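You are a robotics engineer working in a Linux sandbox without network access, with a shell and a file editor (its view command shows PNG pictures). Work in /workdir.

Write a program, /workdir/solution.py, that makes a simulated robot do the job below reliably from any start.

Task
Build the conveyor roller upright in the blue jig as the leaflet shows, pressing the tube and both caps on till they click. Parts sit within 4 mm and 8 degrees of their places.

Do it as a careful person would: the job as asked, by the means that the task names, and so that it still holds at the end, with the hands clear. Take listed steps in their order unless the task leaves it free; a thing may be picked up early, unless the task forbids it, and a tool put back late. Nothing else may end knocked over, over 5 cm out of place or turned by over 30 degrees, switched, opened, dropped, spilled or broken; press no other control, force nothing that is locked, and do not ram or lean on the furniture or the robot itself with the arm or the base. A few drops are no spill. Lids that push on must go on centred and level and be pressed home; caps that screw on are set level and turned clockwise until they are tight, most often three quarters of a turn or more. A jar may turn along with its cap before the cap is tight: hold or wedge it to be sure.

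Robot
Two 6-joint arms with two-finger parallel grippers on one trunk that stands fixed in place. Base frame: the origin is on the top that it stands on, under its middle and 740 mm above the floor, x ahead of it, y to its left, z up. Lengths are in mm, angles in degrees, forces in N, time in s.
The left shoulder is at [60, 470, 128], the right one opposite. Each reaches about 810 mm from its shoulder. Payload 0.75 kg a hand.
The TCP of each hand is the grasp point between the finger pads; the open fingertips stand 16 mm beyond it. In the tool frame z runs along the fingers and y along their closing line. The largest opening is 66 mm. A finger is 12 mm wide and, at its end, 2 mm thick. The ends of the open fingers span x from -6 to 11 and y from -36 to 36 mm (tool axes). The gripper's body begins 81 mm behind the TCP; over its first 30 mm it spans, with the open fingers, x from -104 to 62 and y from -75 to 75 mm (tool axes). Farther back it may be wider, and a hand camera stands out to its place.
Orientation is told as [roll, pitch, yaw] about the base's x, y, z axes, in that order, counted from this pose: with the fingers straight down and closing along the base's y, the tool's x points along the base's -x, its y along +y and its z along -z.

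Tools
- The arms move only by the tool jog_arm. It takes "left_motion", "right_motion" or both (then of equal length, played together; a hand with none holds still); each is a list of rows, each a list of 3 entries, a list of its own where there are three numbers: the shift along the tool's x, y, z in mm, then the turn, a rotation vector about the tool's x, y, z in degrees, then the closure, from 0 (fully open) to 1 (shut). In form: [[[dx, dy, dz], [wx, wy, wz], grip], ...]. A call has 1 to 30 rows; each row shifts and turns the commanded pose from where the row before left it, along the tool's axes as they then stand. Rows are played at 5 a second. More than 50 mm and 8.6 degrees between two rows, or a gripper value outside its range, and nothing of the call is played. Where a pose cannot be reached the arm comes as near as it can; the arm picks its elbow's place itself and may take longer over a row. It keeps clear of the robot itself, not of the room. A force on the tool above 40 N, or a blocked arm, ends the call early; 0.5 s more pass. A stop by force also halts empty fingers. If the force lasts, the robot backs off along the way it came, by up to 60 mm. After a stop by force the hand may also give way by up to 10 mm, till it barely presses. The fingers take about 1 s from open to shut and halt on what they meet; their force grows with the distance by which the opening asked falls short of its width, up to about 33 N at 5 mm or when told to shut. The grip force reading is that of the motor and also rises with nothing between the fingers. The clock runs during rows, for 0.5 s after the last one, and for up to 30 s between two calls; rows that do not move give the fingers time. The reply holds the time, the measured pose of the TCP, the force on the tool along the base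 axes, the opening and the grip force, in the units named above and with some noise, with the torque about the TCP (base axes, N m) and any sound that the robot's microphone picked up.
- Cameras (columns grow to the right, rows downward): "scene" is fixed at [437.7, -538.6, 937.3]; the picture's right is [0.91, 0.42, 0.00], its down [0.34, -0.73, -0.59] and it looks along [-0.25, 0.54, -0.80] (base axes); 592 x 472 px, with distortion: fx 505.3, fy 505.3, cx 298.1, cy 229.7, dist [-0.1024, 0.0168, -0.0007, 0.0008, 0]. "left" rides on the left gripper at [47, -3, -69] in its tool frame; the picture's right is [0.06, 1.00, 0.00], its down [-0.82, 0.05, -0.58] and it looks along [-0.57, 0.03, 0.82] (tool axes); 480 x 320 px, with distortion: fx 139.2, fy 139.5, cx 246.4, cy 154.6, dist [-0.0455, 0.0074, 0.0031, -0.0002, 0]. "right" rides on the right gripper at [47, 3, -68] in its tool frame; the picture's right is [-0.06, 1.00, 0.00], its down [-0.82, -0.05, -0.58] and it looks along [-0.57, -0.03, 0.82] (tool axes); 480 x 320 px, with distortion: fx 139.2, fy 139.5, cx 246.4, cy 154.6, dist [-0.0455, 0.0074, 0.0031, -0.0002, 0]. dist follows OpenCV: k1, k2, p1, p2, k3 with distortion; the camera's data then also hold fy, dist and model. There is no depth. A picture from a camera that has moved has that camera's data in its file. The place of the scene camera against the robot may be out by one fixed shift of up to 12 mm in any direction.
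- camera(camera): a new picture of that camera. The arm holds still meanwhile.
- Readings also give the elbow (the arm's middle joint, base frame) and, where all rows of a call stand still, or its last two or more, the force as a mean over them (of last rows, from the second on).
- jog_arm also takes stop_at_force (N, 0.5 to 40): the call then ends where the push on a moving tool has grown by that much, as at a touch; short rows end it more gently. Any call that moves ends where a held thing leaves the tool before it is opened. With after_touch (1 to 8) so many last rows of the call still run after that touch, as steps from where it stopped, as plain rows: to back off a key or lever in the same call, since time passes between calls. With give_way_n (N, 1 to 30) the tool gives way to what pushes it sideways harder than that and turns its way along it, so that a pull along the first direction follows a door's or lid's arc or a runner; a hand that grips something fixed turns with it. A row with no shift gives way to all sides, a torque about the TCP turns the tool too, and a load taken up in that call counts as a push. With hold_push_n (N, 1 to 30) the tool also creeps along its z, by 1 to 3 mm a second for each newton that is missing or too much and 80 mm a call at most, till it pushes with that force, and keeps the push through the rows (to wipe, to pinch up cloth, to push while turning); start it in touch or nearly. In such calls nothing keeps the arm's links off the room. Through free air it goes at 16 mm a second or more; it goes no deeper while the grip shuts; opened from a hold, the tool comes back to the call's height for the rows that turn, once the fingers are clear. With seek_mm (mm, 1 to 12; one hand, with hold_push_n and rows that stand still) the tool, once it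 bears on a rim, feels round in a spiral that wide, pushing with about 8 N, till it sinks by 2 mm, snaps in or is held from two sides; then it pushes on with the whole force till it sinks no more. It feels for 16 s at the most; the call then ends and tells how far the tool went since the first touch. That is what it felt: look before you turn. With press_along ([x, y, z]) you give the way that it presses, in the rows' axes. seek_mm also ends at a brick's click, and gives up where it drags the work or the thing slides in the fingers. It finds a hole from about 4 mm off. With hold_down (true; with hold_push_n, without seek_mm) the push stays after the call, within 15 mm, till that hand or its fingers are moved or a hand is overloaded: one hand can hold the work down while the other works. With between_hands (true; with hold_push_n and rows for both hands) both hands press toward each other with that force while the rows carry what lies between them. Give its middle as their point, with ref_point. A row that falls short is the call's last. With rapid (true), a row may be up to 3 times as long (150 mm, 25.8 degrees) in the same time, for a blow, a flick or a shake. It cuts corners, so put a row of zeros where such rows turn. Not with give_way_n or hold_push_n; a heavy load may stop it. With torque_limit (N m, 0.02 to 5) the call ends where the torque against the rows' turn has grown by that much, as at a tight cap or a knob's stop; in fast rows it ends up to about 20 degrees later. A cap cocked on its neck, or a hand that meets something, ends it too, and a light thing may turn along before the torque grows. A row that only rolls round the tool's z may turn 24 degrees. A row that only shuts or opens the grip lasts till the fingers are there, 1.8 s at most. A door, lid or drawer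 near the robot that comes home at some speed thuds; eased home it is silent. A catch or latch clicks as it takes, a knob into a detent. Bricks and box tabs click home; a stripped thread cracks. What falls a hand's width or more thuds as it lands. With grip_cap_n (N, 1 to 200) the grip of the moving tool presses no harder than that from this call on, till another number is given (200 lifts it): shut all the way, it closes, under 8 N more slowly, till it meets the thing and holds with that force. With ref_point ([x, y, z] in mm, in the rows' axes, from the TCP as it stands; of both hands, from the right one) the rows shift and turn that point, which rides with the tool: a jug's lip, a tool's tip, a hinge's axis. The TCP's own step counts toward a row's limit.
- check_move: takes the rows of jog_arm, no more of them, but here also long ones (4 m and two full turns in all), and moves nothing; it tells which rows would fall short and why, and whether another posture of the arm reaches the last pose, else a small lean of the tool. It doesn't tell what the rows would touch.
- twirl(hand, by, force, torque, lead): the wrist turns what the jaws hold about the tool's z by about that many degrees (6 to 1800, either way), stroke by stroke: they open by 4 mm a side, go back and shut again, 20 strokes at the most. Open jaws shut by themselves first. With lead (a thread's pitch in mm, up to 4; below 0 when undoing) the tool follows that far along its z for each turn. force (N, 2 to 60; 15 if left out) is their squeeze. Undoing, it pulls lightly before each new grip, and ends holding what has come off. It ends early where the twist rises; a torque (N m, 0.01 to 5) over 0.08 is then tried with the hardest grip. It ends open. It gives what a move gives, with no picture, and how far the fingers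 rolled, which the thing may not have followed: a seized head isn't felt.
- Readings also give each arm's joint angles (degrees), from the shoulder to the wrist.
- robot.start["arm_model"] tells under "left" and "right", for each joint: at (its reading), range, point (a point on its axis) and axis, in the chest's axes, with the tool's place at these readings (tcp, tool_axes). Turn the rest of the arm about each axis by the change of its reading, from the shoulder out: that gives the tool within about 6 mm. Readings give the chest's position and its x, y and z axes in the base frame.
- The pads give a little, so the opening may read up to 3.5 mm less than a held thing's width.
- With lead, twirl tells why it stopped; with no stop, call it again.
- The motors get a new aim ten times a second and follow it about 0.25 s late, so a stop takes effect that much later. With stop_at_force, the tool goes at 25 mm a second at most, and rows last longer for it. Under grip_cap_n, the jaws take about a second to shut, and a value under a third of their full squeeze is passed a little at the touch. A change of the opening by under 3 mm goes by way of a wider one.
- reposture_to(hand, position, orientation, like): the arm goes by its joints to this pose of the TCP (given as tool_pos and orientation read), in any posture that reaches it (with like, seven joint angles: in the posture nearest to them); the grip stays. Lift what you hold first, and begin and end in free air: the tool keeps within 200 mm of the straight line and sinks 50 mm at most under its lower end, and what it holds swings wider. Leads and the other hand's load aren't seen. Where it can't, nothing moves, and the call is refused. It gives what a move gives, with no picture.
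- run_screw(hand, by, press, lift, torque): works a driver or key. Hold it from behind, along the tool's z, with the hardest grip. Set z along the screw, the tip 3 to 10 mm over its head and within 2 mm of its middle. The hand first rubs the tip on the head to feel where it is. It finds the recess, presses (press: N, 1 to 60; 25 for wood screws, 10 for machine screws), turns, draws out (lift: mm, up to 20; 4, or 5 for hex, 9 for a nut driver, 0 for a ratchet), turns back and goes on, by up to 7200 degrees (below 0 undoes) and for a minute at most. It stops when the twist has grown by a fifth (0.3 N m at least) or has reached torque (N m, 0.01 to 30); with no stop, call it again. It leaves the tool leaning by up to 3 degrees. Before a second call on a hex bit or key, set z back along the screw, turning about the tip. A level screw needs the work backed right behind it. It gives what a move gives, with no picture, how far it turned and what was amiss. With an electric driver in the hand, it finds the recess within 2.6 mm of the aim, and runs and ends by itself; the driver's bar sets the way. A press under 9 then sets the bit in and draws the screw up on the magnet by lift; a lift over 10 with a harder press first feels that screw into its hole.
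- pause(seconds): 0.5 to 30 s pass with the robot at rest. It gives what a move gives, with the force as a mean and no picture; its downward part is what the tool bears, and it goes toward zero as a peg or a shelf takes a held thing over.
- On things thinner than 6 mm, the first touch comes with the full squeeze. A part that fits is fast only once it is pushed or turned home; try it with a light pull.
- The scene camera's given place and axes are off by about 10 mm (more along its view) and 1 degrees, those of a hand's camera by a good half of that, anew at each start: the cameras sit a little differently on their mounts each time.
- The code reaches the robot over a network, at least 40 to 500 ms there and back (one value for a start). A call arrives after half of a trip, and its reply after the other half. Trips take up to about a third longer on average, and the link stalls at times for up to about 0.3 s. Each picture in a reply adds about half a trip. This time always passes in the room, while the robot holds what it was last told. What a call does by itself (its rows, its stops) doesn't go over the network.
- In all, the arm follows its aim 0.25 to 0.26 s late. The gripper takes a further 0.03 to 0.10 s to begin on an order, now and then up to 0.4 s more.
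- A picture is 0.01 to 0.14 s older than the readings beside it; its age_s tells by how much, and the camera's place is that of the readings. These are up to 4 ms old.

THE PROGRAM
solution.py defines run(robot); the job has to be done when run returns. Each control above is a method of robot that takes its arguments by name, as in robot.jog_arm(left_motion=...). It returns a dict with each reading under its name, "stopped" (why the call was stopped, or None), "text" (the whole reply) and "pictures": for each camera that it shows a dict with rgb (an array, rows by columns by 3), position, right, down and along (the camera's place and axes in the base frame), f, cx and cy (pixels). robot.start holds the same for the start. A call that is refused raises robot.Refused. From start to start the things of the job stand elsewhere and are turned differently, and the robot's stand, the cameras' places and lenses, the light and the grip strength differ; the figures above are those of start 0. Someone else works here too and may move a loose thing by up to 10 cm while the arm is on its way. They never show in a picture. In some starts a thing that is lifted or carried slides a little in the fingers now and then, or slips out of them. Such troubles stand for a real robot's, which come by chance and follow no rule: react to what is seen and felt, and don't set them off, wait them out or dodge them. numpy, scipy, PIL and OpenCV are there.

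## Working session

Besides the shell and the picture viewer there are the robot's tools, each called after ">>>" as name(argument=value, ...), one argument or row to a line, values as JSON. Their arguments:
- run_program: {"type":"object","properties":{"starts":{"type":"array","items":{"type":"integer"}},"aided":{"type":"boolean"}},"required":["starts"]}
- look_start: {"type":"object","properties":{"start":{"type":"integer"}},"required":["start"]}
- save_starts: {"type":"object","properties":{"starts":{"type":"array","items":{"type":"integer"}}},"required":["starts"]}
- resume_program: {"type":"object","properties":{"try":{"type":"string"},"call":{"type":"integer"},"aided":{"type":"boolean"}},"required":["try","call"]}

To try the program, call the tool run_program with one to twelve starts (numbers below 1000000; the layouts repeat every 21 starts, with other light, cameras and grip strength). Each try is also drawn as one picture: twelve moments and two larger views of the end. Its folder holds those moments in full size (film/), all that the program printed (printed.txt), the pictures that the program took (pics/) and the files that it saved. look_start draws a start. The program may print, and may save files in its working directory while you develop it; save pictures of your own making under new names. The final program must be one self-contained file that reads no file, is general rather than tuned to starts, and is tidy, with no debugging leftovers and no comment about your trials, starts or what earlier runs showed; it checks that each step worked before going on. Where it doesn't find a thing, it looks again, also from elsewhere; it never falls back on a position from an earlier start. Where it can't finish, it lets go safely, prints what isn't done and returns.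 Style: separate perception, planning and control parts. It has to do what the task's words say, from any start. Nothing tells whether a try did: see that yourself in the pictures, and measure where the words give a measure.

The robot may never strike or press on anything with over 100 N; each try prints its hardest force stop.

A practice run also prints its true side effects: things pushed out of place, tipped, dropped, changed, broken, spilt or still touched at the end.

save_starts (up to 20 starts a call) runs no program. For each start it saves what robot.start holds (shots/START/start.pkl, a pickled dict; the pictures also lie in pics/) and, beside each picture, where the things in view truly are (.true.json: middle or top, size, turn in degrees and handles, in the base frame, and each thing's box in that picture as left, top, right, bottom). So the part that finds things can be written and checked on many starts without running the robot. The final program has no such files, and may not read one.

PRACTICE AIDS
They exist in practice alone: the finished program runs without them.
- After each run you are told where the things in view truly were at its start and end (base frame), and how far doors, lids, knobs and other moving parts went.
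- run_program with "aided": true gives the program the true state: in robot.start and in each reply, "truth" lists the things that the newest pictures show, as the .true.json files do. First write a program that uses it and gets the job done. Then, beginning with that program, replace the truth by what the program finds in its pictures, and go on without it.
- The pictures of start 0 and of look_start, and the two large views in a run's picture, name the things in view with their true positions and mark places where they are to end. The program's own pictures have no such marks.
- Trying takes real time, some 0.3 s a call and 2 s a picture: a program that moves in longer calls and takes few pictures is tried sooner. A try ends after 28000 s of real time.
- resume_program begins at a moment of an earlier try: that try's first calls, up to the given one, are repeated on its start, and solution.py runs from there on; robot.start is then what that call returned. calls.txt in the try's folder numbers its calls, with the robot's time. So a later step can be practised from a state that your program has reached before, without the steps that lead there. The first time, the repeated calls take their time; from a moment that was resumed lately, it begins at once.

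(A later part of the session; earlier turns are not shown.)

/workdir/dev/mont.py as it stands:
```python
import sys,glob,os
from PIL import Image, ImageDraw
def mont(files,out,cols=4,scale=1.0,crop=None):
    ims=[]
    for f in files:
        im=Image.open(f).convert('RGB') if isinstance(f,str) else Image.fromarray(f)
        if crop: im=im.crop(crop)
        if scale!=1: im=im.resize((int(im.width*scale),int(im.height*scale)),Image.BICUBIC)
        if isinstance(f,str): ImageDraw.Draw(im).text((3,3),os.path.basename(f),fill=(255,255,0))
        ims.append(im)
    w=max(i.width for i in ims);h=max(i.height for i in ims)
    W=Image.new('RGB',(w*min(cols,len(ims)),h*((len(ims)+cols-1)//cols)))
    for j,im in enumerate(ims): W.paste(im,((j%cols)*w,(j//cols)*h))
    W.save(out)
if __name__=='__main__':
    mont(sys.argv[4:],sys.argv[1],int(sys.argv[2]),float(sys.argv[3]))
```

```bash
cd /workdir/dev; cat src/40_plan.py src/50_arm.py
```

```text
# ---------------------------------------------------------------------------------------------
# Planning: what stands where, how to grip, and which way to go
# ---------------------------------------------------------------------------------------------

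MAST = [(vec(0, 0, 0), vec(0, 0, 20), 45), (vec(0, 0, 20), vec(-4, 0, 90), 36),
        (vec(0, 0, 80), vec(-105, 0, 400), 23), (vec(-105, 0, 400), vec(-150, 0, 720), 26)]
ARM_BASE = Shape([(110, 0, 16), (72, 16, 150)], DARK)
GRIPPER = np.array([(x, y, -97, 16) for x in (-88, -54, -20, 14, 46) for y in (-59, -30, 0, 30, 59)
                    if abs(y) < 40 or -30 < x < 30]
                   + [(46, 0, -78, 22), (-80, 0, -125, 34), (0, 0, -125, 45), (0, 0, -165, 40)], float)
FINGER = vec([4, 2, 11, 6], [2, 4, -1, 9], [1, 8, -16, 12], [0, 14, -33, 16], [-2, 20, -53, 21], [-2, 20, -72, 23])
YAWS = np.arange(-165.0, 181, 15)
LEANS = np.arange(-40.0, 61, 5)


class Cell:
    """What is known about the things on the bench."""

    def __init__(self):
        self.jig = self.holder = self.leaflet = None
        self.loose = {}              # part: its pose, for the parts that lie about
        self.mounted = []            # the parts that are home in the jig

    def stack(self):
        return [(JIG, self.jig)] + [(part.shape, self.jig.shifted(part.seat * UP)) for part in self.mounted]

    def surroundings(self, without=None):
        """All bodies (shape, pose) other than the stack and the part left out."""
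        bodies = [(HOLDER, self.holder), (LEAFLET, self.leaflet)]
        bodies += [(part.shape, pose) for part, pose in self.loose.items() if part != without]
        return [body for body in bodies if body[1] is not None]


def rod_distance(points, a, b):
    share = np.clip((points - a) @ (b - a) / ((b - a) @ (b - a)), 0, 1)
    return np.linalg.norm(points - a - share[..., None] * (b - a), axis=-1)


def gap_to(points, bodies, rods=()):
    """How far the points are from the nearest of the bodies and rods (end, end, radius)."""
    gaps = [shape.distance(pose.local(points)) for shape, pose in bodies]
    gaps += [rod_distance(points, a, b) - radius for a, b, radius in rods]
    return np.min(gaps, 0) if gaps else np.full(points.shape[:-1], np.inf)


def slant_of(axis, R):
    """The lean that a hand with axes R would need, for a part gripped with that axis to stand upright."""
    return np.degrees(np.arctan2(-R[..., 0] @ axis, -R[..., 2] @ axis))


def grip_height(part, slant):
    """Where on its axis a part is gripped, so that the fingertips end as far above its foot at any slant."""
    slant = np.radians(np.minimum(abs(slant), 60))
    return part.tips + 7 * np.cos(slant) + 5 * np.sin(slant)


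def gripping(part, pose, yaw, lean):
    """The stance(s) in which the part is gripped when it has that pose."""
    yaw, lean = np.broadcast_arrays(yaw, lean)
    R = hand_axes(yaw, lean)
    place = pose.p + grip_height(part, slant_of(pose.axis, R))[..., None] * pose.axis - R @ PADS
    return np.concatenate([place, yaw[..., None], lean[..., None]], -1)


def raised(stance, by):
    return stance + np.multiply.outer(by, vec(0, 0, 1, 0, 0)).reshape(np.shape(by) + (1,) * (stance.ndim - 1) + (5,))


def wide_for(part):
    """The opening with which the fingers go past the part."""
    return min(2 * part.shape.radius + 22, MAX_OPENING)


def hover_rise(part, pose):
    """How far above the grip the hand takes its first look."""
    return 75.0 + max(part.shape.height - part.tips - 16, 0) * (pose.axis[2] > 0.9)


def peep_shift(part, yaw, lean):
    """The level shift of the hand that lets its camera see past a held part to what lies under it."""
    far = 0 if part.shape is SPINDLE else part.shape.radius + 14 + 0.8 * np.maximum(-lean, 0)
    return swivel(yaw, 0)[..., 0] * np.asarray(far)[..., None]


def lowest_foot(part, slant):
    """How low the hand can take the part's foot: to its seat, or till the spindle nears the palm."""
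    return np.maximum(part.seat, SPINDLE_TOP - 80 - grip_height(part, slant))


class Planner:
    """Judges stances and ways for one arm.

    `skew` is how its hand truly stands against its readings; `rods` stand for the other arm.
    """

    def __init__(self, kin, skew, rods, cell):
        self.kin, self.skew, self.cell = kin, skew, cell
        self.rods = MAST + rods
        self.bases = [(ARM_BASE, Pose(kin.shoulder * vec(1, side, 0))) for side in (-1, 1)]

    def assess(self, stances, opening, bodies, straddled=(), load=None):
        """Joint angles and least clearance at the stances.

        The fingers may be close to the `straddled` bodies. `load` holds points of a held part, in the tool frame.
        """
        tool = pose_of(stances)
        q = self.kin.joints(Pose(tool.p, tool.R @ self.skew.R.T))
        elbow, wrist, _ = self.kin.links(q)
        forearm = wrist[..., None, :] + np.linspace(0, 1, 7)[:, None] * (elbow - wrist)[..., None, :]
        spheres = np.vstack([GRIPPER] + [(FINGER + vec(0, opening / 2, 0, 0)) * vec(1, side, 1, 1) for side in (-1, 1)]
                            + ([] if load is None else [np.c_[load, 0 * load[:, 0]]]))
        centres = tool.p[..., None, :] + spheres[:, :3] @ np.swapaxes(tool.R, -1, -2)
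        gripper = centres[..., :len(GRIPPER), :]
        gaps = [gap_to(centres, list(bodies) + self.bases, self.rods) - spheres[:, 3],
                np.minimum(gap_to(gripper, straddled) + 6, gripper[..., 2]) - GRIPPER[:, 3],
                gap_to(forearm, list(bodies) + list(straddled), self.rods) - 32]
        return q, np.concatenate(gaps, -1).min(-1)

    def strain(self, q, gap):
        """The cost of being near the joints' limits and near things."""
        margin = self.kin.margin(q)
        return (np.maximum(14 - margin, 0) / 4) ** 2 + (np.maximum(35 - gap, 0) / 7) ** 2

    def cost(self, stances, opening, bodies, straddled=()):
        """The cost of going through the stances (first index), infinite where that can't be done."""
        q, gap = self.assess(stances, opening, bodies, straddled)
        _, _, _, yaw, lean = np.moveaxis(self.kin.polar(stances[0]), -1, 0)
        ease = (yaw / 70) ** 2 + (lean / np.where(lean > 0, 17, 10)) ** 2 + (yaw * lean / 1200) ** 2
        possible = ((self.kin.margin(q) > 2) & (gap > 4)).all(0) & (np.ptp(q, axis=0).max(-1) < 100)
        return np.where(possible, self.strain(q, gap).max(0) + ease, np.inf)

    def picks(self, part, pose, rising=True):
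        """The stances in which the part could be gripped where it is, and their costs."""
        yaws = YAWS if abs(pose.axis[2]) > 0.95 else azimuth(pose.axis) + vec(0, 180)
        stances = gripping(part, pose, yaws[:, None], LEANS).reshape(-1, 5)
        own, stack = [(part.shape, pose)], self.cell.stack()
        bodies, straddled = (stack, own) if rising else ([], own + stack)
        rises = vec(0, 0.3, 1) * hover_rise(part, pose)
        return stances, self.cost(raised(stances, rises), wide_for(part), self.cell.surroundings(part) + bodies, straddled)

    def mounts(self, part, slants):
        """For each slant, the best yaw for putting the part on the stack, and its cost."""
        slants = np.asarray(slants, float)[:, None]
        above = gripping(part, self.cell.jig.shifted((part.gates[0] + 18) * UP), YAWS, slants)
        peeping, lowest = above.copy(), above.copy()
        peeping[..., :3] += peep_shift(part, YAWS, slants)
        lowest[..., 2] += lowest_foot(part, slants) - part.gates[0] - 18
        costs = self.cost(np.stack([above, peeping, (above + lowest) / 2, lowest]), wide_for(part),
                          self.cell.surroundings(part), self.cell.stack())
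        return YAWS[costs.argmin(1)], np.where(abs(slants[:, 0]) < 80, costs.min(1), np.inf)

    def set_downs(self, part, place, slants, tilt):
        """For each slant, the best stance for setting the part down, upright or tilted, and its cost."""
        slants = np.asarray(slants, float)[:, None]
        leans = slants - np.sign(slants) * tilt
        R = hand_axes(YAWS, leans)
        height = grip_height(part, slants) if tilt == 0 else part.shape.radius + 0 * slants
        stances = np.concatenate([place + height[..., None] * UP - R @ PADS, np.stack(np.broadcast_arrays(YAWS, leans), -1)], -1)
        costs = self.cost(raised(stances, vec(0, 25, 60)), wide_for(part), self.cell.surroundings(part) + self.cell.stack())
        return stances[np.arange(len(slants)), costs.argmin(1)], costs.min(1)

    def route(self, start, goal, opening, bodies, load=None):
        """Legs (arrays of stances) from one stance to another that keep clear of things, or None."""
        ends = self.kin.polar(np.array([start, goal]))
        ways = []
        for height in (0, 130, 190, 250, 300, 340):
            for radius in (900, 500, 430, 360, 290):
                vias = ends.clip(max=vec(radius, 999, 999, 999, 999), min=vec(0, -999, height, -999, -999))
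                ways += [[ends[0], *vias, ends[1]], [ends[0], *vias * vec(1, 1, 1, 0, 0) + vec(0, 0, 0, 0, 10), ends[1]]]
        ways = np.unique(ways, axis=0)
        counts = (8, 22, 8)
        paths = self.kin.stance(np.concatenate(
            [np.linspace(ways[:, k], ways[:, k + 1], count, axis=1) for k, count in enumerate(counts)], 1))
        q, gap = self.assess(paths, opening, bodies, load=load)
        steps = np.diff(paths, axis=1)
        level = np.linalg.norm(steps[..., :2], axis=-1)
        length = np.hypot(level, steps[..., 2]) + 1.5 * abs(steps[..., 3:]).sum(-1)
        # Loose parts may have been moved since they were seen, so level travel is better done above them all.
        ceiling = max([0] + [shape.height for shape, _ in bodies if shape in (PULLEY, TUBE, BEARING_CAP)]) + 25
        under = 16 if load is None else max(load[:, 2].max(), 16)
        low = ramp(paths[:, 1:, 2] - under, ceiling, ceiling - 50)
        cost = (length * (1 + 1.5 * self.strain(q, gap)[:, 1:]) + 2 * level * low).sum(1)
        margin = self.kin.margin(q)
        safe = ((gap.min(1) > np.minimum(12, gap[:, [0, -1]].min(1) - 2))
                & (margin.min(1) > np.minimum(1, margin[:, [0, -1]].min(1) - 1))
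                & (abs(np.diff(q, axis=1)).max((1, 2)) < 50))
        if not safe.any():
            return None
        best = paths[np.where(safe, cost, np.inf).argmin()]
        return [leg for leg in np.split(best, np.cumsum(counts)[:-1]) if abs(leg[-1] - leg[0]).max() > 0.5]


def flipped(part, pose):
    return pose @ Pose(part.shape.height * UP, turn(vec(180, 0, 0)))


# A move takes a part, gripped as if it had `pose`, to the stack or else to `place` on the bench.
Move = namedtuple("Move", "cost side pose stance place tilt")


def cheapest_move(planner, side, part, pose, put_costs, tried, place=None, tilt=0):
    """The best grip for one arm, given the costs of putting the part down as a function of the slant."""
    best = Move(np.inf, side, pose, None, place, tilt)
    for held in (pose, flipped(part, pose)) if part.reversible and abs(pose.axis[2]) < 0.9 else (pose,):
        stances, costs = planner.picks(part, held)
        for earlier in tried:
            costs += 4 * np.exp(-(wrap(stances[:, 3] - earlier[3]) / 30) ** 2 - ((stances[:, 4] - earlier[4]) / 15) ** 2)
        stances, costs = stances[np.isfinite(costs)], costs[np.isfinite(costs)]
        if len(costs):
            slants, which = np.unique(slant_of(held.axis, pose_of(stances).R).round(), return_inverse=True)
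            costs = costs + put_costs(slants)[which]
            if costs.min() < best.cost:
                best = best._replace(cost=costs.min(), pose=held, stance=stances[costs.argmin()])
    return best


def free_places(cell, part, pose, on_bench):
    """Some roomy places on the bench, well apart, for setting the part down."""
    places = grid_of(3, p0=(200, 20), p1=(360, 20)) + vec(220, 0, 0)
    bases = [(ARM_BASE, Pose([60, side * 470, 0])) for side in (-1, 1)]
    room = np.minimum(*(gap_to(places + z * UP, cell.surroundings(part) + cell.stack() + bases, MAST) for z in (5, 100)))
    merit = np.minimum(room, 90) - 0.1 * np.linalg.norm(places - cell.jig.p, axis=1) - 0.1 * np.linalg.norm(places - pose.p, axis=1)
    merit[(room < part.shape.radius + 22) | ~on_bench(places)] = -np.inf
    while np.isfinite(merit.max()):
        place = places[merit.argmax()]
        merit[np.linalg.norm(places - place, axis=1) < 70] = -np.inf
        yield place


def next_move(planners, cell, part, on_bench, tried=()):
    """The next move for a loose part: straight to the stack if that goes well, else by way of the bench."""
    def to_stack(pose, tried=()):
        return min((cheapest_move(planner, side, part, pose, lambda slants: planner.mounts(part, slants)[1], tried)
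                    for side, planner in planners.items()), key=lambda move: move.cost)

    pose = cell.loose[part]
    best = to_stack(pose, tried)
    if best.cost > 24 and part.shape is not SPINDLE:
        tilt = 90 if pose.axis[2] < -0.7 else 0
        for place in islice(free_places(cell, part, pose, on_bench), 6):
            onward = 6 + to_stack(Pose(place)).cost
            for side, planner in planners.items() if onward < best.cost else ():
                move = cheapest_move(planner, side, part, pose,
                                     lambda slants: planner.set_downs(part, place, slants, tilt)[1] + onward, tried, place, tilt)
                best = min(best, move, key=lambda move: move.cost)
    return best if np.isfinite(best.cost) else None

# ---------------------------------------------------------------------------------------------
# Control: moving an arm with soft, sticky joints
# ---------------------------------------------------------------------------------------------

class Friction:
    """Belief about each joint's dead band: its middle (reading minus command) and its half width.

    Outside the band a joint follows its command; inside, it only creeps toward the middle.
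    """

    USUAL = vec(0.2, 1.0, 0.6, 0.2, 0.35, 0.3)
    CREEP = vec(0.16, 0.06, 0.14, 0.22, 0.2, 0.2)      # share of the way per second
    WANDER = vec(1.0, 3.0, 2.0, 1.0, 1.5, 1.0)         # how much a change of posture shifts the middle
    STILL = vec(0.02, 0.05, 0.05, 0.05, 0.05, 0.1)     # errors that are let be

    def __init__(self):
        self.middles = np.arange(-4, 4.01, 0.04)[None, None, :]
        scales = np.exp(np.linspace(-0.8, 0.8, 11))
        self.widths = self.USUAL[:, None, None] * scales[None, :, None]
        self.width_prior = np.exp(-0.5 * (np.log(scales) / 0.3) ** 2)[None, :, None]
        self.reset(0.3)

    def reset(self, spread):
        self.belief = np.tile(self.width_prior * np.exp(-0.5 * (self.middles / spread) ** 2), (6, 1, 1))
        self.belief /= self.belief.sum((1, 2), keepdims=True)

    def response(self, pull, seconds):
        held = np.clip(pull, -self.widths, self.widths)
        return pull - held * np.exp(-self.CREEP * seconds)[:, None, None]

    def learn(self, before, old_command, waited, command, after, travelled):
        """Takes in that the joints went from `before` to `after`, the tool having come `travelled` mm."""
        fresh = 1 - np.exp(-travelled / 400 - 0.01)
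        for j in range(6):
            blurred = cv2.GaussianBlur(self.belief[j], (0, 1), (0.03 + 0.0008 * travelled * self.WANDER[j]) / 0.04, sigmaY=0.01)
            self.belief[j] = (1 - fresh) * blurred + fresh * blurred.sum(0) * self.width_prior[0] / self.width_prior.sum()
        q = before[:, None, None]
        if travelled < 15:
            q = q + self.response(old_command[:, None, None] + self.middles - q, waited)
        q = q + self.response(command[:, None, None] + self.middles - q, 1.0)
        self.belief = self.belief / (1 + ((q - after[:, None, None]) / (0.16 if travelled < 15 else 0.3)) ** 2) ** 3 + 1e-12
        self.belief /= self.belief.sum((1, 2), keepdims=True)

    @property
    def middle(self):
        return (self.belief * self.middles).sum((1, 2))

    def command(self, goal, now):
        """Joint command that should bring the joints from `now` to `goal`."""
        width, way = (self.belief * self.widths).sum((1, 2)), goal - now
        lead = np.minimum(np.maximum(abs(way) - self.STILL, 0) * (1 / self.CREEP - 1), width * (1 - self.CREEP))
        return goal + np.sign(way) * lead - self.middle


class Arm:
    """Moves one arm to poses as its joints read them."""

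    def __init__(self, robot, side):
        self.robot, self.side = robot, side
        self.reply = robot.start
        self.kin = Kinematics(self.reply["arm_model"][side], vec(0, 0, self.reply["chest position"][2]))
        self.friction = Friction()
        self.sent = self.pose                # the pose last commanded
        self.closure = 0.0

    @property
    def pose(self):
        angles = self.reply[self.side + "_orientation"]
        return Pose(self.reply[self.side + "_tool_pos"],
                    Rotation.from_euler("xyz", angles, degrees=True).as_matrix() @ FINGERS_DOWN)

    @property
    def opening(self):
        return float(self.reply[self.side + "_gripper_width"])

    @property
    def force(self):
        return np.array(self.reply.get(self.side + "_mean force", self.reply[self.side + "_contact_force"]))

    def jog(self, rows, **options):
        self.reply = self.robot.jog_arm(**{self.side + "_motion": rows}, **options)
        return self.reply["stopped"]

    def play(self, poses, rest=0, **options):
        """Commands the poses, one a row. Returns why the arm stopped early, or None."""
        rows, last = [], self.sent
        for pose in poses:
            step = last.inverse() @ pose
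            rows.append([step.p.tolist(), rotvec(step.R).tolist(), self.closure])
            last = pose
        rows += [[[0, 0, 0], [0, 0, 0], self.closure]] * rest
        for first in range(0, len(rows), 30):
            stopped = self.jog(rows[first:first + 30], **options)
            if stopped:
                self.resync()
                return stopped
        self.sent = last
        return None

    def resync(self):
        """After a call that moved the command by itself, takes the command to be where the arm is."""
        self.sent = self.pose
        self.friction.reset(1.0)

    def move(self, goals, speed=25.0, learn=True, **options):
        """Goes through the poses in straight lines, at `speed` mm a row."""
        last, poses, travelled = self.pose, [], 0.0
        began, old_command = self.reply["time"], self.kin.joints(self.sent)
        before = q = self.kin.joints(last)
        for goal in goals:
            length = max(norm(goal.p - last.p), norm(rotvec(last.R.T @ goal.R)) * speed / 6.0, 1e-6)
            count = int(np.ceil(length / speed))
            for i in range(count):
                before, q = q, self.kin.joints(last.toward(goal, (i + 1) / count))
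                poses.append(self.kin.forward(self.friction.command(q, before)))
            last, travelled = goal, travelled + length
        stopped = self.play(poses, **options)
        if learn and not stopped:
            waited = max(self.reply["time"] - began - 0.2 * len(poses) - 0.9, 0)
            self.friction.learn(before, old_command, waited, self.kin.joints(self.sent), self.kin.joints(self.pose), travelled)
        return stopped

    def settle(self, goal, within=0.6, point=(0, 0, 0), tries=6):
        """Brings a point that rides with the tool to where it is with the tool at the goal."""
        for _ in range(tries):
            miss = self.pose.apply(point) - goal.apply(point)
            if norm(miss[:2]) < within and abs(miss[2]) < 2 * within and norm(rotvec(self.pose.R.T @ goal.R)) < within:
                return True
            if self.move([goal], speed=12.0):
                return False
        return False

    def relax(self):
        """Takes the strain off the joints, so that they don't creep."""
        self.move([self.pose])

    def grip(self, opening, **options):
        self.closure = float(np.clip(1 - opening / MAX_OPENING, 0, 1))
        return self.play([], rest=1, **options)
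```

```bash
cd /workdir/dev; cat dbg.py e4.py t11.py off.py data.py
```

```text
import pickle
np.set_printoptions(precision=1, suppress=True, linewidth=200)
LOG=[]
def truth(r): return {t['name'].split()[0]:t for t in r['truth']}
def pic(a,cam=None,tag=''):
    r=a.robot.camera(camera=cam or a.side); LOG.append((tag,cam or a.side,r,a.reply)); return r
def show(a,tag,goal=None):
    p=a.pose; r=a.reply
    print(tag,'t',r['time'],'p',p.p,*(('err',p.p-goal.p,rotvec(p.R@goal.R.T)) if goal else ()),'F',a.force,'w',a.opening,r[a.side+'_grip_force'],r['stopped'] or '',{k:v for k,v in r.items() if not k.startswith(('left_','right_','chest','left joints','right joints')) and k not in('text','truth','pictures','time','stopped')} or '')
def dump(): pickle.dump(LOG,open('log.pkl','wb'))
import builtins
_dbg=open('debug.txt','w')
def print(*a,**k): builtins.print(*a,**k,file=_dbg,flush=True)
from PIL import Image, ImageDraw
N=[0]
def overlay(fit,name,i=0,z=3):
    tr=[t for t in fit.traces() if t[0]==i]; view=fit.scene(fit.x)[i][0]; box=(140,0,350,210)
    im=Image.fromarray((255*(view.rgb/255.)**.7).astype(np.uint8)).crop(box); im=im.resize((int(im.width*z),int(im.height*z)),Image.BICUBIC); d=ImageDraw.Draw(im)
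    for t in tr:
        for u,v in (t[5]+.5-box[:2])*z: d.ellipse([u-.6,v-.6,u+.6,v+.6],fill=[(255,0,255),(0,255,255),(255,255,0),(255,128,0)][t[1]%4])
    N[0]+=1; im.save(f'ov_{N[0]:02d}_{name}.png')
def run(robot):
    T=truth(robot.start); a=Arm(robot,'left')
    nominal=a.pose.inverse()@View(robot.start['pictures']['left']).camera
    st=dict(mount=nominal,err=np.zeros(3))
    def look(tag=''):
        r=pic(a,tag=tag); v=View(r['pictures']['left']); v.tool=v.camera@nominal.inverse(); v.fingers=Fingers(a.opening); v.truth=truth(r); return v
    def tr(name):
        t=truth(a.reply).get(name); print('     truth',name,t and (t['centre'],t['tilt']))
    def read(p): return Pose(p.p,turn(-st['err'])@p.R)
    def true(p): return Pose(p.p,turn(st['err'])@p.R)
    def measure(bodies,tag,n=1,held=None,scan=14,tilt=1.5):
        v=look(tag)
        def scene(x):
            tool=true(v.tool).nudged(np.r_[0,0,0,x[3:6]]); b=[(s,p.shifted(x[:3])) for s,p in bodies]
            return [(v,tool@st['mount'],b+[(v.fingers,tool)]+([(held[0],tool@held[1])] if held else []),n)]
        f=Fit(scene,[8,8,5,tilt,tilt,.01]).scan(grid_of(6,p0=(scan,1),p1=(scan,1))).refine(); st['err']=st['err']+f.x[3:6]
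        print('  measure',tag,f.x,f.error,{int(k):round(float(s),2) for k,s in f.support.items()},'err',st['err']); overlay(f,tag)
        return [(s,p.shifted(f.x[:3])) for s,p in bodies],v
    def inhand(v,shape,H,tag):
        g=-H.local([0,0,0])
        def pose(x): return H.nudged(np.r_[x[:3]+H.p*0+(turn(x[3:6])@H.p-H.p),x[3:6]])
        f=Fit(lambda x:[(v,st['mount'],[(shape,pose(x)),(v.fingers,Pose())],1)],[2,.5,3,1.5,3,.01]).scan(grid_of(6,p0=(3,1),p2=(4,1))).refine()
        H=pose(f.x); print('  inhand',tag,f.x,f.error,float(f.support[0]),'H',H.p,H.axis); overlay(f,tag+'_held'); return H
    def glide(goal,point,step=5,**kw):
        p0=a.pose; n=int(np.ceil(norm(goal.p-p0.p)/step))
        for i in range(n):
            g=Pose(goal.p+UP*(p0.p[2]-goal.p[2])*(1-(i+1)/n),goal.R); s=a.move([g],**kw); show(a,'    glide',g)
            if s or a.pose.p[2]-g.p[2]>7: return 'blocked'
    jig=Pose([237,201,0],turn(vec(0,0,45))); J=jig
    for name,shape,zg,seat,entry in (('steel',SPINDLE,150,12,42),('black',PULLEY,49.5,42,207),('roller',TUBE,91,74,207),('yellow',BEARING_CAP,34.5,162,207),('red',SPINDLE_CAP,21,192,207)):
        print('=====',name)
        c=np.array(T[name]['centre']); foot=Pose([c[0],c[1],T[name]['foot_top_z'][0]]); yaw=a.kin.bearing(c); R=hand_axes(yaw); top=foot.p[2]+shape.height
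        at=lambda z,f=None:Pose((f or foot).p+UP*z-R[:,0]*PAD_X,R)
        hi=Pose(np.r_[a.pose.p[:2],max(270,a.pose.p[2])],a.pose.R); over=at(max(250-foot.p[2],shape.height+60))
        while a.kin.margin(over)<0: over=over.shifted(-10*UP)
        a.move([hi,over,at(shape.height+60)])
        if name=='steel': st['mount'],s=fit_mount(look(),nominal); print('mount',st['mount'].p,s)
        extra=[(HOLDER,Pose([c[0],c[1],0],turn(vec(0,0,45))))] if name=='steel' else []
        b,v=measure([(shape,foot)]+extra,name+'1',1+len(extra)); foot=b[0][1]
        g=read(at(shape.height+28)); a.move([g]); a.settle(g); show(a,'hover',g)
        b,v=measure(b,name+'2',len(b),scan=4,tilt=1); foot=b[0][1]
        g=read(at(shape.height+28)); a.settle(g); g=read(at(zg)); a.move([g],speed=10); show(a,'down',g); a.settle(g); show(a,'down',g)
        b,v=measure(b,name+'3',len(b),scan=3,tilt=1); foot=b[0][1]; g=read(at(zg)); a.settle(g); a.relax(); show(a,'down',g)
        H=true(a.pose).inverse()@foot
        a.grip(0); show(a,'grip'); a.play([],rest=3); show(a,'grip'); tr(name)
        if name=='steel': 
            for i in range(8): g=g.shifted(5*UP); a.move([g]); show(a,'  pull',g)
        a.move([g.shifted(40*UP)],speed=10); show(a,'lifted'); H=inhand(look('lift'),shape,H,name); tr(name)
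        R=hand_axes(a.kin.bearing(jig.p))
        def place(p,axis=UP):
            Rd=swing(R@H.axis,axis)@R; return read(Pose(p-Rd@H.p,Rd))
        high=entry+15; off=R[:,0]*(0 if name=='steel' else -45)
        mid=Pose(np.r_[a.pose.p[:2]*.8+.2*jig.p[:2],zg+max(high,110)],a.pose.R)
        while a.kin.margin(mid)<0: mid=mid.shifted(-10*UP)
        a.move([mid,place(jig.p+UP*max(high,110)+off),place(jig.p+UP*high+off)],speed=20); show(a,'at jig')
        stack=[(JIG,J)]+[(s,J.shifted(z*UP)) for s,z in ((SPINDLE,12),(PULLEY,42),(TUBE,74),(BEARING_CAP,162))][:['steel','black','roller','yellow','red'].index(name)]
        b,v=measure(stack,name+'_jig',len(stack),(shape,H),scan=8); J=b[0][1]; H=inhand(v,shape,H,name+'_jig'); tr('steel')
        g=place(J.p+UP*(entry+10)); a.move([g],speed=10); a.settle(g,point=H.p); a.relax(); show(a,'aligned',g)
        b,v=measure(b,name+'_aligned',len(b),(shape,H),scan=2,tilt=.5); J=b[0][1]
        g=place(J.p+UP*(entry+10)); a.settle(g,point=H.p)
        r=glide(place(J.p+UP*(entry-15)),H.p); look('in'); tr(name); tr('steel')
        if r: print('BLOCKED'); break
        if name=='black':
            r=glide(place(J.p+UP*(207-70-zg)),H.p,12); look('in')
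        else:
            if name!='red': r=glide(place(J.p+UP*(seat+16)),H.p,15) if name=='roller' else None; look('in'); r=glide(place(J.p+UP*seat),H.p); tr(name)
            for f in ((6,) if name=='steel' else (10,18,28)):
                a.play([],rest=10,hold_push_n=f); print(a.reply['text'].split('chest axes')[1][55:]); show(a,f'push {f}'); print('   foot z',(true(a.pose)@H).p[2]-J.p[2]); look('push'); tr(name)
            a.resync(); a.jog([[[0,0,-4],[0,0,0],a.closure]]); show(a,'ease')
        a.grip(66); show(a,'open'); a.resync()
        a.move([Pose(np.r_[a.pose.p[:2],270],a.pose.R)],speed=12); look('after'); tr(name); tr('steel')
        dump()
    pic(a,'scene'); dump()
from data import *
from scipy.optimize import least_squares
def allowed(p): return (np.hypot(p[:,0],p[:,1])>50)&(np.hypot(p[:,0]-60,abs(p[:,1])-470)>110)
KINDS=(('jig',JIG,standing(range(0,90,10))),('steel',HOLDER,standing(range(0,180,30))),('black',PULLEY,standing()),('roller',TUBE,standing()),('yellow',BEARING_CAP,standing()),('red',SPINDLE_CAP,standing()))
def adjust(V,groups):
    cams=['left','right','scene']; n=len(V)
    def camera(x,i):
        v=V[i]; c=cams.index(v.cam); own=x[18+3*i:21+3*i]; sh=x[6*c:6*c+6]
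        if v.tool is None: return v.camera.nudged(sh)
        return v.tool@Pose(sh[:3],turn(sh[3:]+own))@v.tool.inverse()@v.camera
    spread=np.r_[[4,4,3,3,3,3]*2,[10,10,10,.7,.7,.7],[.3]*(3*n)]
    obs=[(k,i,unit(V[i].camera.local(s.place+h*UP)),s.score) for k,(h,g) in enumerate(groups) for i,s in g]
    p0=np.concatenate([np.mean([s.place[:2] for i,s in g],0) for h,g in groups])
    def res(x):
        C=[camera(x,i) for i in range(n)]; P=x[len(spread):].reshape(-1,2)
        r=np.array([(unit(C[i].local(np.r_[P[k],groups[k][0]]))-ray)*sc/0.006 for k,i,ray,sc in obs])
        r=r/np.sqrt(np.sqrt(1+(r*r).sum(1,keepdims=True)/4))
        return np.r_[r.ravel(),x[:len(spread)]/spread]
    x=least_squares(res,np.r_[0*spread,p0],max_nfev=15).x
    return [camera(x,i) for i in range(n)],x[len(spread):].reshape(-1,2),x[:18].reshape(3,6)
res={}
for s in map(int,sys.argv[1:]) if sys.argv[1:] else range(21):
    V,T=prepared(s); V=V[1:]; t0=time.time()
    C=[Colours(v,[(v.fingers,v.tool)] if v.tool else []) for v in V]
    groups=[]; att=[]
    for n,sh,at in KINDS:
        S=[(i,x) for i,c in enumerate(C) for x in c.spot(sh,at,allowed)]; b=agreed([x._replace(error=2*x.error) for i,x in S]); att.append(b.pose.R)
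        groups.append((sh.height/2 if not sh.plate else sh.plate[2],[(i,x) for i,x in S if x.score>.45 and norm(x.place-b.place)<25+3*x.error]))
    t1=time.time(); cams,P,x=adjust(V,groups); t2=time.time()
    for v,c in zip(V,cams): v.camera=c
    L,sc=spot_leaflet(C); tl=T.get('leaflet'); yaw=lambda L:np.degrees(np.arctan2(L.R[1,0],L.R[0,0]))
    e=lambda L:f" e{norm(L.p[:2]-tl['centre'][:2]):.0f},{wrap(yaw(L)-tl['yaw']):.0f}" if tl else ''
    o=f'{s} leaf {sc:.1f}'+e(L)
    def scene(x): return [(v,v.camera,[(LEAFLET,L.nudged(np.r_[x[:2],0,0,0,x[2]]))]+([(v.fingers,v.tool)] if v.tool else []),1) for v in V if unit(v.camera.p-L.p-130*UP)@L.R@LEAFLET.NORMAL>.2]
    f=Fit(scene,[20,20,5]).refine((8,6,4,3)); o+=e(L.nudged(np.r_[f.x[:2],0,0,0,f.x[2]]))
    res[s]={'leaflet':L}
    for (n,_,_),p,g,R in zip(KINDS,P,groups,att):
        res[s][n]=Pose([*p,0],R)
        o+=f' | {n} '+(f"e{norm(p-T[n]['centre'][:2]):.0f}" if n in T else f'{p.round()}')+f' n{len(g[1])}'
    print(o,x[0,3:].round(1),x[1,3:].round(1),f'| {t1-t0:.1f} {t2-t1:.1f}s')
if not sys.argv[1:]: pickle.dump({s:{n:(p.p,p.R) for n,p in r.items()} for s,r in res.items()},open('layouts.pkl','wb'))
import glob,pickle,json,sys,time
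for f in sorted(glob.glob('/workdir/dev/src/[1-4]*.py')): exec(compile(open(f).read(),f,'exec'))
from PIL import Image, ImageDraw
from mont import mont
np.set_printoptions(precision=2, suppress=True, linewidth=200)
def readpose(r,side): return Pose(r[side+'_tool_pos'],Rotation.from_euler('xyz',r[side+'_orientation'],degrees=True).as_matrix()@FINGERS_DOWN)
def overlay(fit,i=0,box=None,z=3,size=110):
    tr=[t for t in fit.traces() if t[0]==i]; view=fit.scene(fit.x)[i][0]
    if box is None:
        P=tr[0][5]; c=(P.max(0)+P.min(0))/2 if len(P) else view.middle; box=np.r_[c-size/2,c+size/2].round().astype(int)
    im=Image.fromarray((255*(view.rgb/255.)**.7).astype(np.uint8)).crop(tuple(box)); im=im.resize((int(im.width*z),int(im.height*z)),Image.BICUBIC); d=ImageDraw.Draw(im)
    for t in tr:
        for u,v in (t[5]+.5-box[:2])*z: d.ellipse([u-.6,v-.6,u+.6,v+.6],fill=[(255,0,255),(0,255,255),(255,255,0),(255,128,0)][t[1]%4])
    return np.array(im)
from off import *
def survey(s):
    f=glob.glob(f'/workdir/runs/00[89]_start{s}/log.pkl')[0]; L=pickle.load(open(f,'rb')); out=[]; T={}
    for tag,cam,r,rep in L:
        for t in r['truth']: T[t['name'].split()[0]]=t
        for c,p in r['pictures'].items():
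            v=View(p); v.name=f'{tag}_{c}'; v.cam=c; v.rep=rep; out.append(v)
    return out,T
def prepared(s):
    V,T=survey(s); out=[]
    for side in ('left','right'):
        vs=[v for v in V if v.cam==side]
        nominal=readpose(vs[0].rep,side).inverse()@vs[0].camera
        for v in vs: v.fingers=Fingers(66.)
        ms=[fit_mount(v,nominal) for v in vs[1:]]
        mount=max(ms,key=lambda m:m[1])[0]
        for v in vs:
            v.tool=v.camera@nominal.inverse(); v.camera=v.tool@mount; v.ms=ms
    V=[v for v in V if not v.name.startswith('start') or v.cam=='scene']
    return V,T
```

View /workdir/start0/pics/000_scene.png

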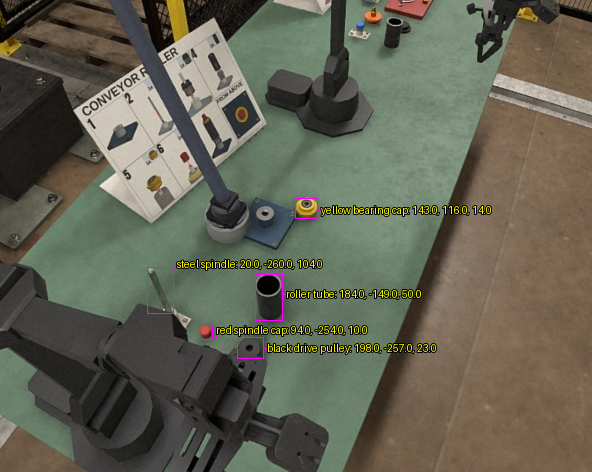

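```bash
cd /workdir/dev; cat e5.py t13.py mont.py; ls ../runs ../runs/007_start1 | head -120
```

```text
def run(robot):
    arms=[Arm(robot,s) for s in ('left','right')]
    LOG.append(('start','all',robot.start,robot.start))
    def stance(a,bearing,radius,z,lean=0):
        return Pose(np.r_[a.kin.shoulder[:2]+radius*vec(np.cos(np.radians(bearing)),np.sin(np.radians(bearing))),z],hand_axes(bearing,lean))
    for a in arms:
        p=a.pose; up=Pose(np.r_[p.p[:2],330],p.R)
        while a.kin.margin(up)<0 and up.p[2]>p.p[2]: up=up.shifted(-10*UP)
        g=stance(a,0,290,330); a.move([up,stance(a,a.kin.bearing(p.p),290,330),g],speed=30); show(a,'park',g)
    pic(arms[0],'scene','parked')
    for a,s in zip(arms,(-1,1)):
        pic(a,tag='0')
        for b in (40,80):
            g=stance(a,s*b,290,330); a.move([g],speed=30); show(a,'survey',g); pic(a,tag=str(b))
        g=stance(a,s*40,290,330); g2=stance(a,0,290,330); a.move([g,g2],speed=30); show(a,'park',g2)
    dump()
    a=arms[0]
    if abs(robot.start['left_tool_pos'][0]-397)<2:
        for k in range(3):
            a.play([a.sent.nudged(vec(5,5,-8,1,1,0))]); show(a,'nudged',a.sent)
            p=a.reply['left_tool_pos']; o=a.reply['left_orientation']; g=a.pose
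            a.reply=robot.reposture_to(hand='left',position=p,orientation=o,like=a.reply['left_joint angles']); a.sent=g; show(a,'repost',g); print(a.reply['text'][-300:])
            a.play([],rest=3); show(a,'rest',g)
        for x in (140,100,80,60,40,20,0):
          for z in (30,130,200):
            g=Pose([x,0,z],hand_axes(a.kin.bearing(vec(x,0,0)))); v=Pose([200,100,260],hand_axes(-70)); rows=[]; last=a.sent
            for q in (v,Pose([x,0,260],g.R),g):
                st=last.inverse()@q; rows.append([st.p.tolist(),rotvec(st.R).tolist(),0.0]); last=q
            r=robot.check_move(left_motion=rows); print(x,z,{k:v for k,v in r.items() if k not in('truth','pictures','text')})
from data import *
LAY=pickle.load(open('layouts.pkl','rb'))
NAMES=dict(zip(PARTS,('steel','black','roller','yellow','red')))
st=pickle.load(open('/workdir/shots/0/start.pkl','rb'))
KIN={s:Kinematics(st['arm_model'][s],vec(0,0,128)) for s in('left','right')}
def rods(side):
    k=KIN[side]; e,w,t=k.links(k.joints(pose_of(k.stance(vec(290,0,330,0,0))))); return [(k.shoulder,e,35),(e,w,35),(w,t.p-90*t.axis,100)]
def cell_of(s):
    _,T=survey(s); c=Cell(); c.jig=Pose(*LAY[s]['jig']); t=T['leaflet']; c.leaflet=Pose([*t['centre'][:2],0],turn(t['yaw']*UP))
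    c.holder=Pose([*T['steel']['centre'][:2],0],LAY[s]['steel'][1])
    for p,n in NAMES.items(): c.loose[p]=Pose([*T[n]['centre'][:2],T[n]['foot_top_z'][0]])
    return c
if __name__=='__main__':
  for s in map(int,sys.argv[1:]) if sys.argv[1:] else range(21):
    c=cell_of(s); PL={a:Planner(KIN[a],Pose(),rods(b),c) for a,b in(('left','right'),('right','left'))}; o=f'{s:2d}'; t0=time.time()
    at={a:KIN[a].stance(vec(290,0,330,0,0)) for a in KIN}
    for part in PARTS:
        for k in range(3):
            m=next_move(PL,c,part,lambda p:p[:,0]<300)
            if m is None: o+=' | NONE'; break
            P=PL[m.side]; pol=P.kin.polar(m.stance); sl=m.stance[4]
            r1=P.route(at[m.side],raised(m.stance,hover_rise(part,m.pose)),66,c.surroundings()+c.stack())
            H=pose_of(m.stance).inverse()@m.pose; load=H.apply(part.shape.hull[::2])
            if m.place is None:
                y,cost=P.mounts(part,[sl]); g=gripping(part,c.jig.shifted((part.gates[0]+18)*UP),y[0],sl); g[:3]+=peep_shift(part,y[0],sl); ex=f'>{P.kin.polar(g)[3]:.0f}'
            else: g=raised(P.set_downs(part,m.place,[sl],0)[0][0],40); ex=f'>RELAY{m.place[:2]}'
            r2=P.route(raised(m.stance,45),g,part.width,c.surroundings(part)+c.stack(),load); at[m.side]=g
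            f=lambda r,op,b,l=None:'NOROUTE' if r is None else f"{min([99]+[P.assess(x,op,b,load=l)[1].min() for x in r]):.0f}"
            o+=f" | {m.side[0]} {pol[3]:.0f}/{sl:.0f}{ex} c{m.cost:.0f} g{f(r1,66,c.surroundings()+c.stack())},{f(r2,part.width,c.surroundings(part)+c.stack(),load)}"
            if m.place is None: break
            c.loose[part]=Pose(m.place)
        del c.loose[part]; c.mounted.append(part)
    print(o,f'{time.time()-t0:.0f}s')
import sys,glob,os
from PIL import Image, ImageDraw
def mont(files,out,cols=4,scale=1.0,crop=None):
    ims=[]
    for f in files:
        im=Image.open(f).convert('RGB') if isinstance(f,str) else Image.fromarray(f)
        if crop: im=im.crop(crop)
        if scale!=1: im=im.resize((int(im.width*scale),int(im.height*scale)),Image.BICUBIC)
        if isinstance(f,str): ImageDraw.Draw(im).text((3,3),os.path.basename(f),fill=(255,255,0))
        ims.append(im)
    w=max(i.width for i in ims);h=max(i.height for i in ims)
    W=Image.new('RGB',(w*min(cols,len(ims)),h*((len(ims)+cols-1)//cols)))
    for j,im in enumerate(ims): W.paste(im,((j%cols)*w,(j//cols)*h))
    W.save(out)
if __name__=='__main__':
    mont(sys.argv[4:],sys.argv[1],int(sys.argv[2]),float(sys.argv[3]))
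../runs:
003_start1
004_start1
005_start1
006_start1
006_start4
007_start1
008_start0
008_start1
008_start10
008_start11
008_start2
008_start3
008_start4
008_start5
008_start6
008_start7
008_start8
008_start9
009_start12
009_start13
009_start14
009_start15
009_start16
009_start17
009_start18
009_start19
009_start20

../runs/007_start1:
calls.txt
film
film.png
log.pkl
ov_01_steel1.png
ov_02_steel2.png
ov_03_steel3.png
ov_04_steel_held.png
ov_05_steel_jig.png
ov_06_steel_jig_held.png
ov_07_steel_aligned.png
ov_08_black1.png
ov_09_black2.png
ov_10_black3.png
ov_11_black_held.png
ov_12_black_jig.png
ov_13_black_jig_held.png
ov_14_black_aligned.png
ov_15_roller1.png
ov_16_roller2.png
ov_17_roller3.png
ov_18_roller_held.png
ov_19_roller_jig.png
ov_20_roller_jig_held.png
ov_21_roller_aligned.png
ov_22_yellow1.png
ov_23_yellow2.png
ov_24_yellow3.png
ov_25_yellow_held.png
ov_26_yellow_jig.png
ov_27_yellow_jig_held.png
ov_28_yellow_aligned.png
ov_29_red1.png
ov_30_red2.png
ov_31_red3.png
ov_32_red_held.png
ov_33_red_jig.png
ov_34_red_jig_held.png
ov_35_red_aligned.png
pics
printed.txt
solution.py
```

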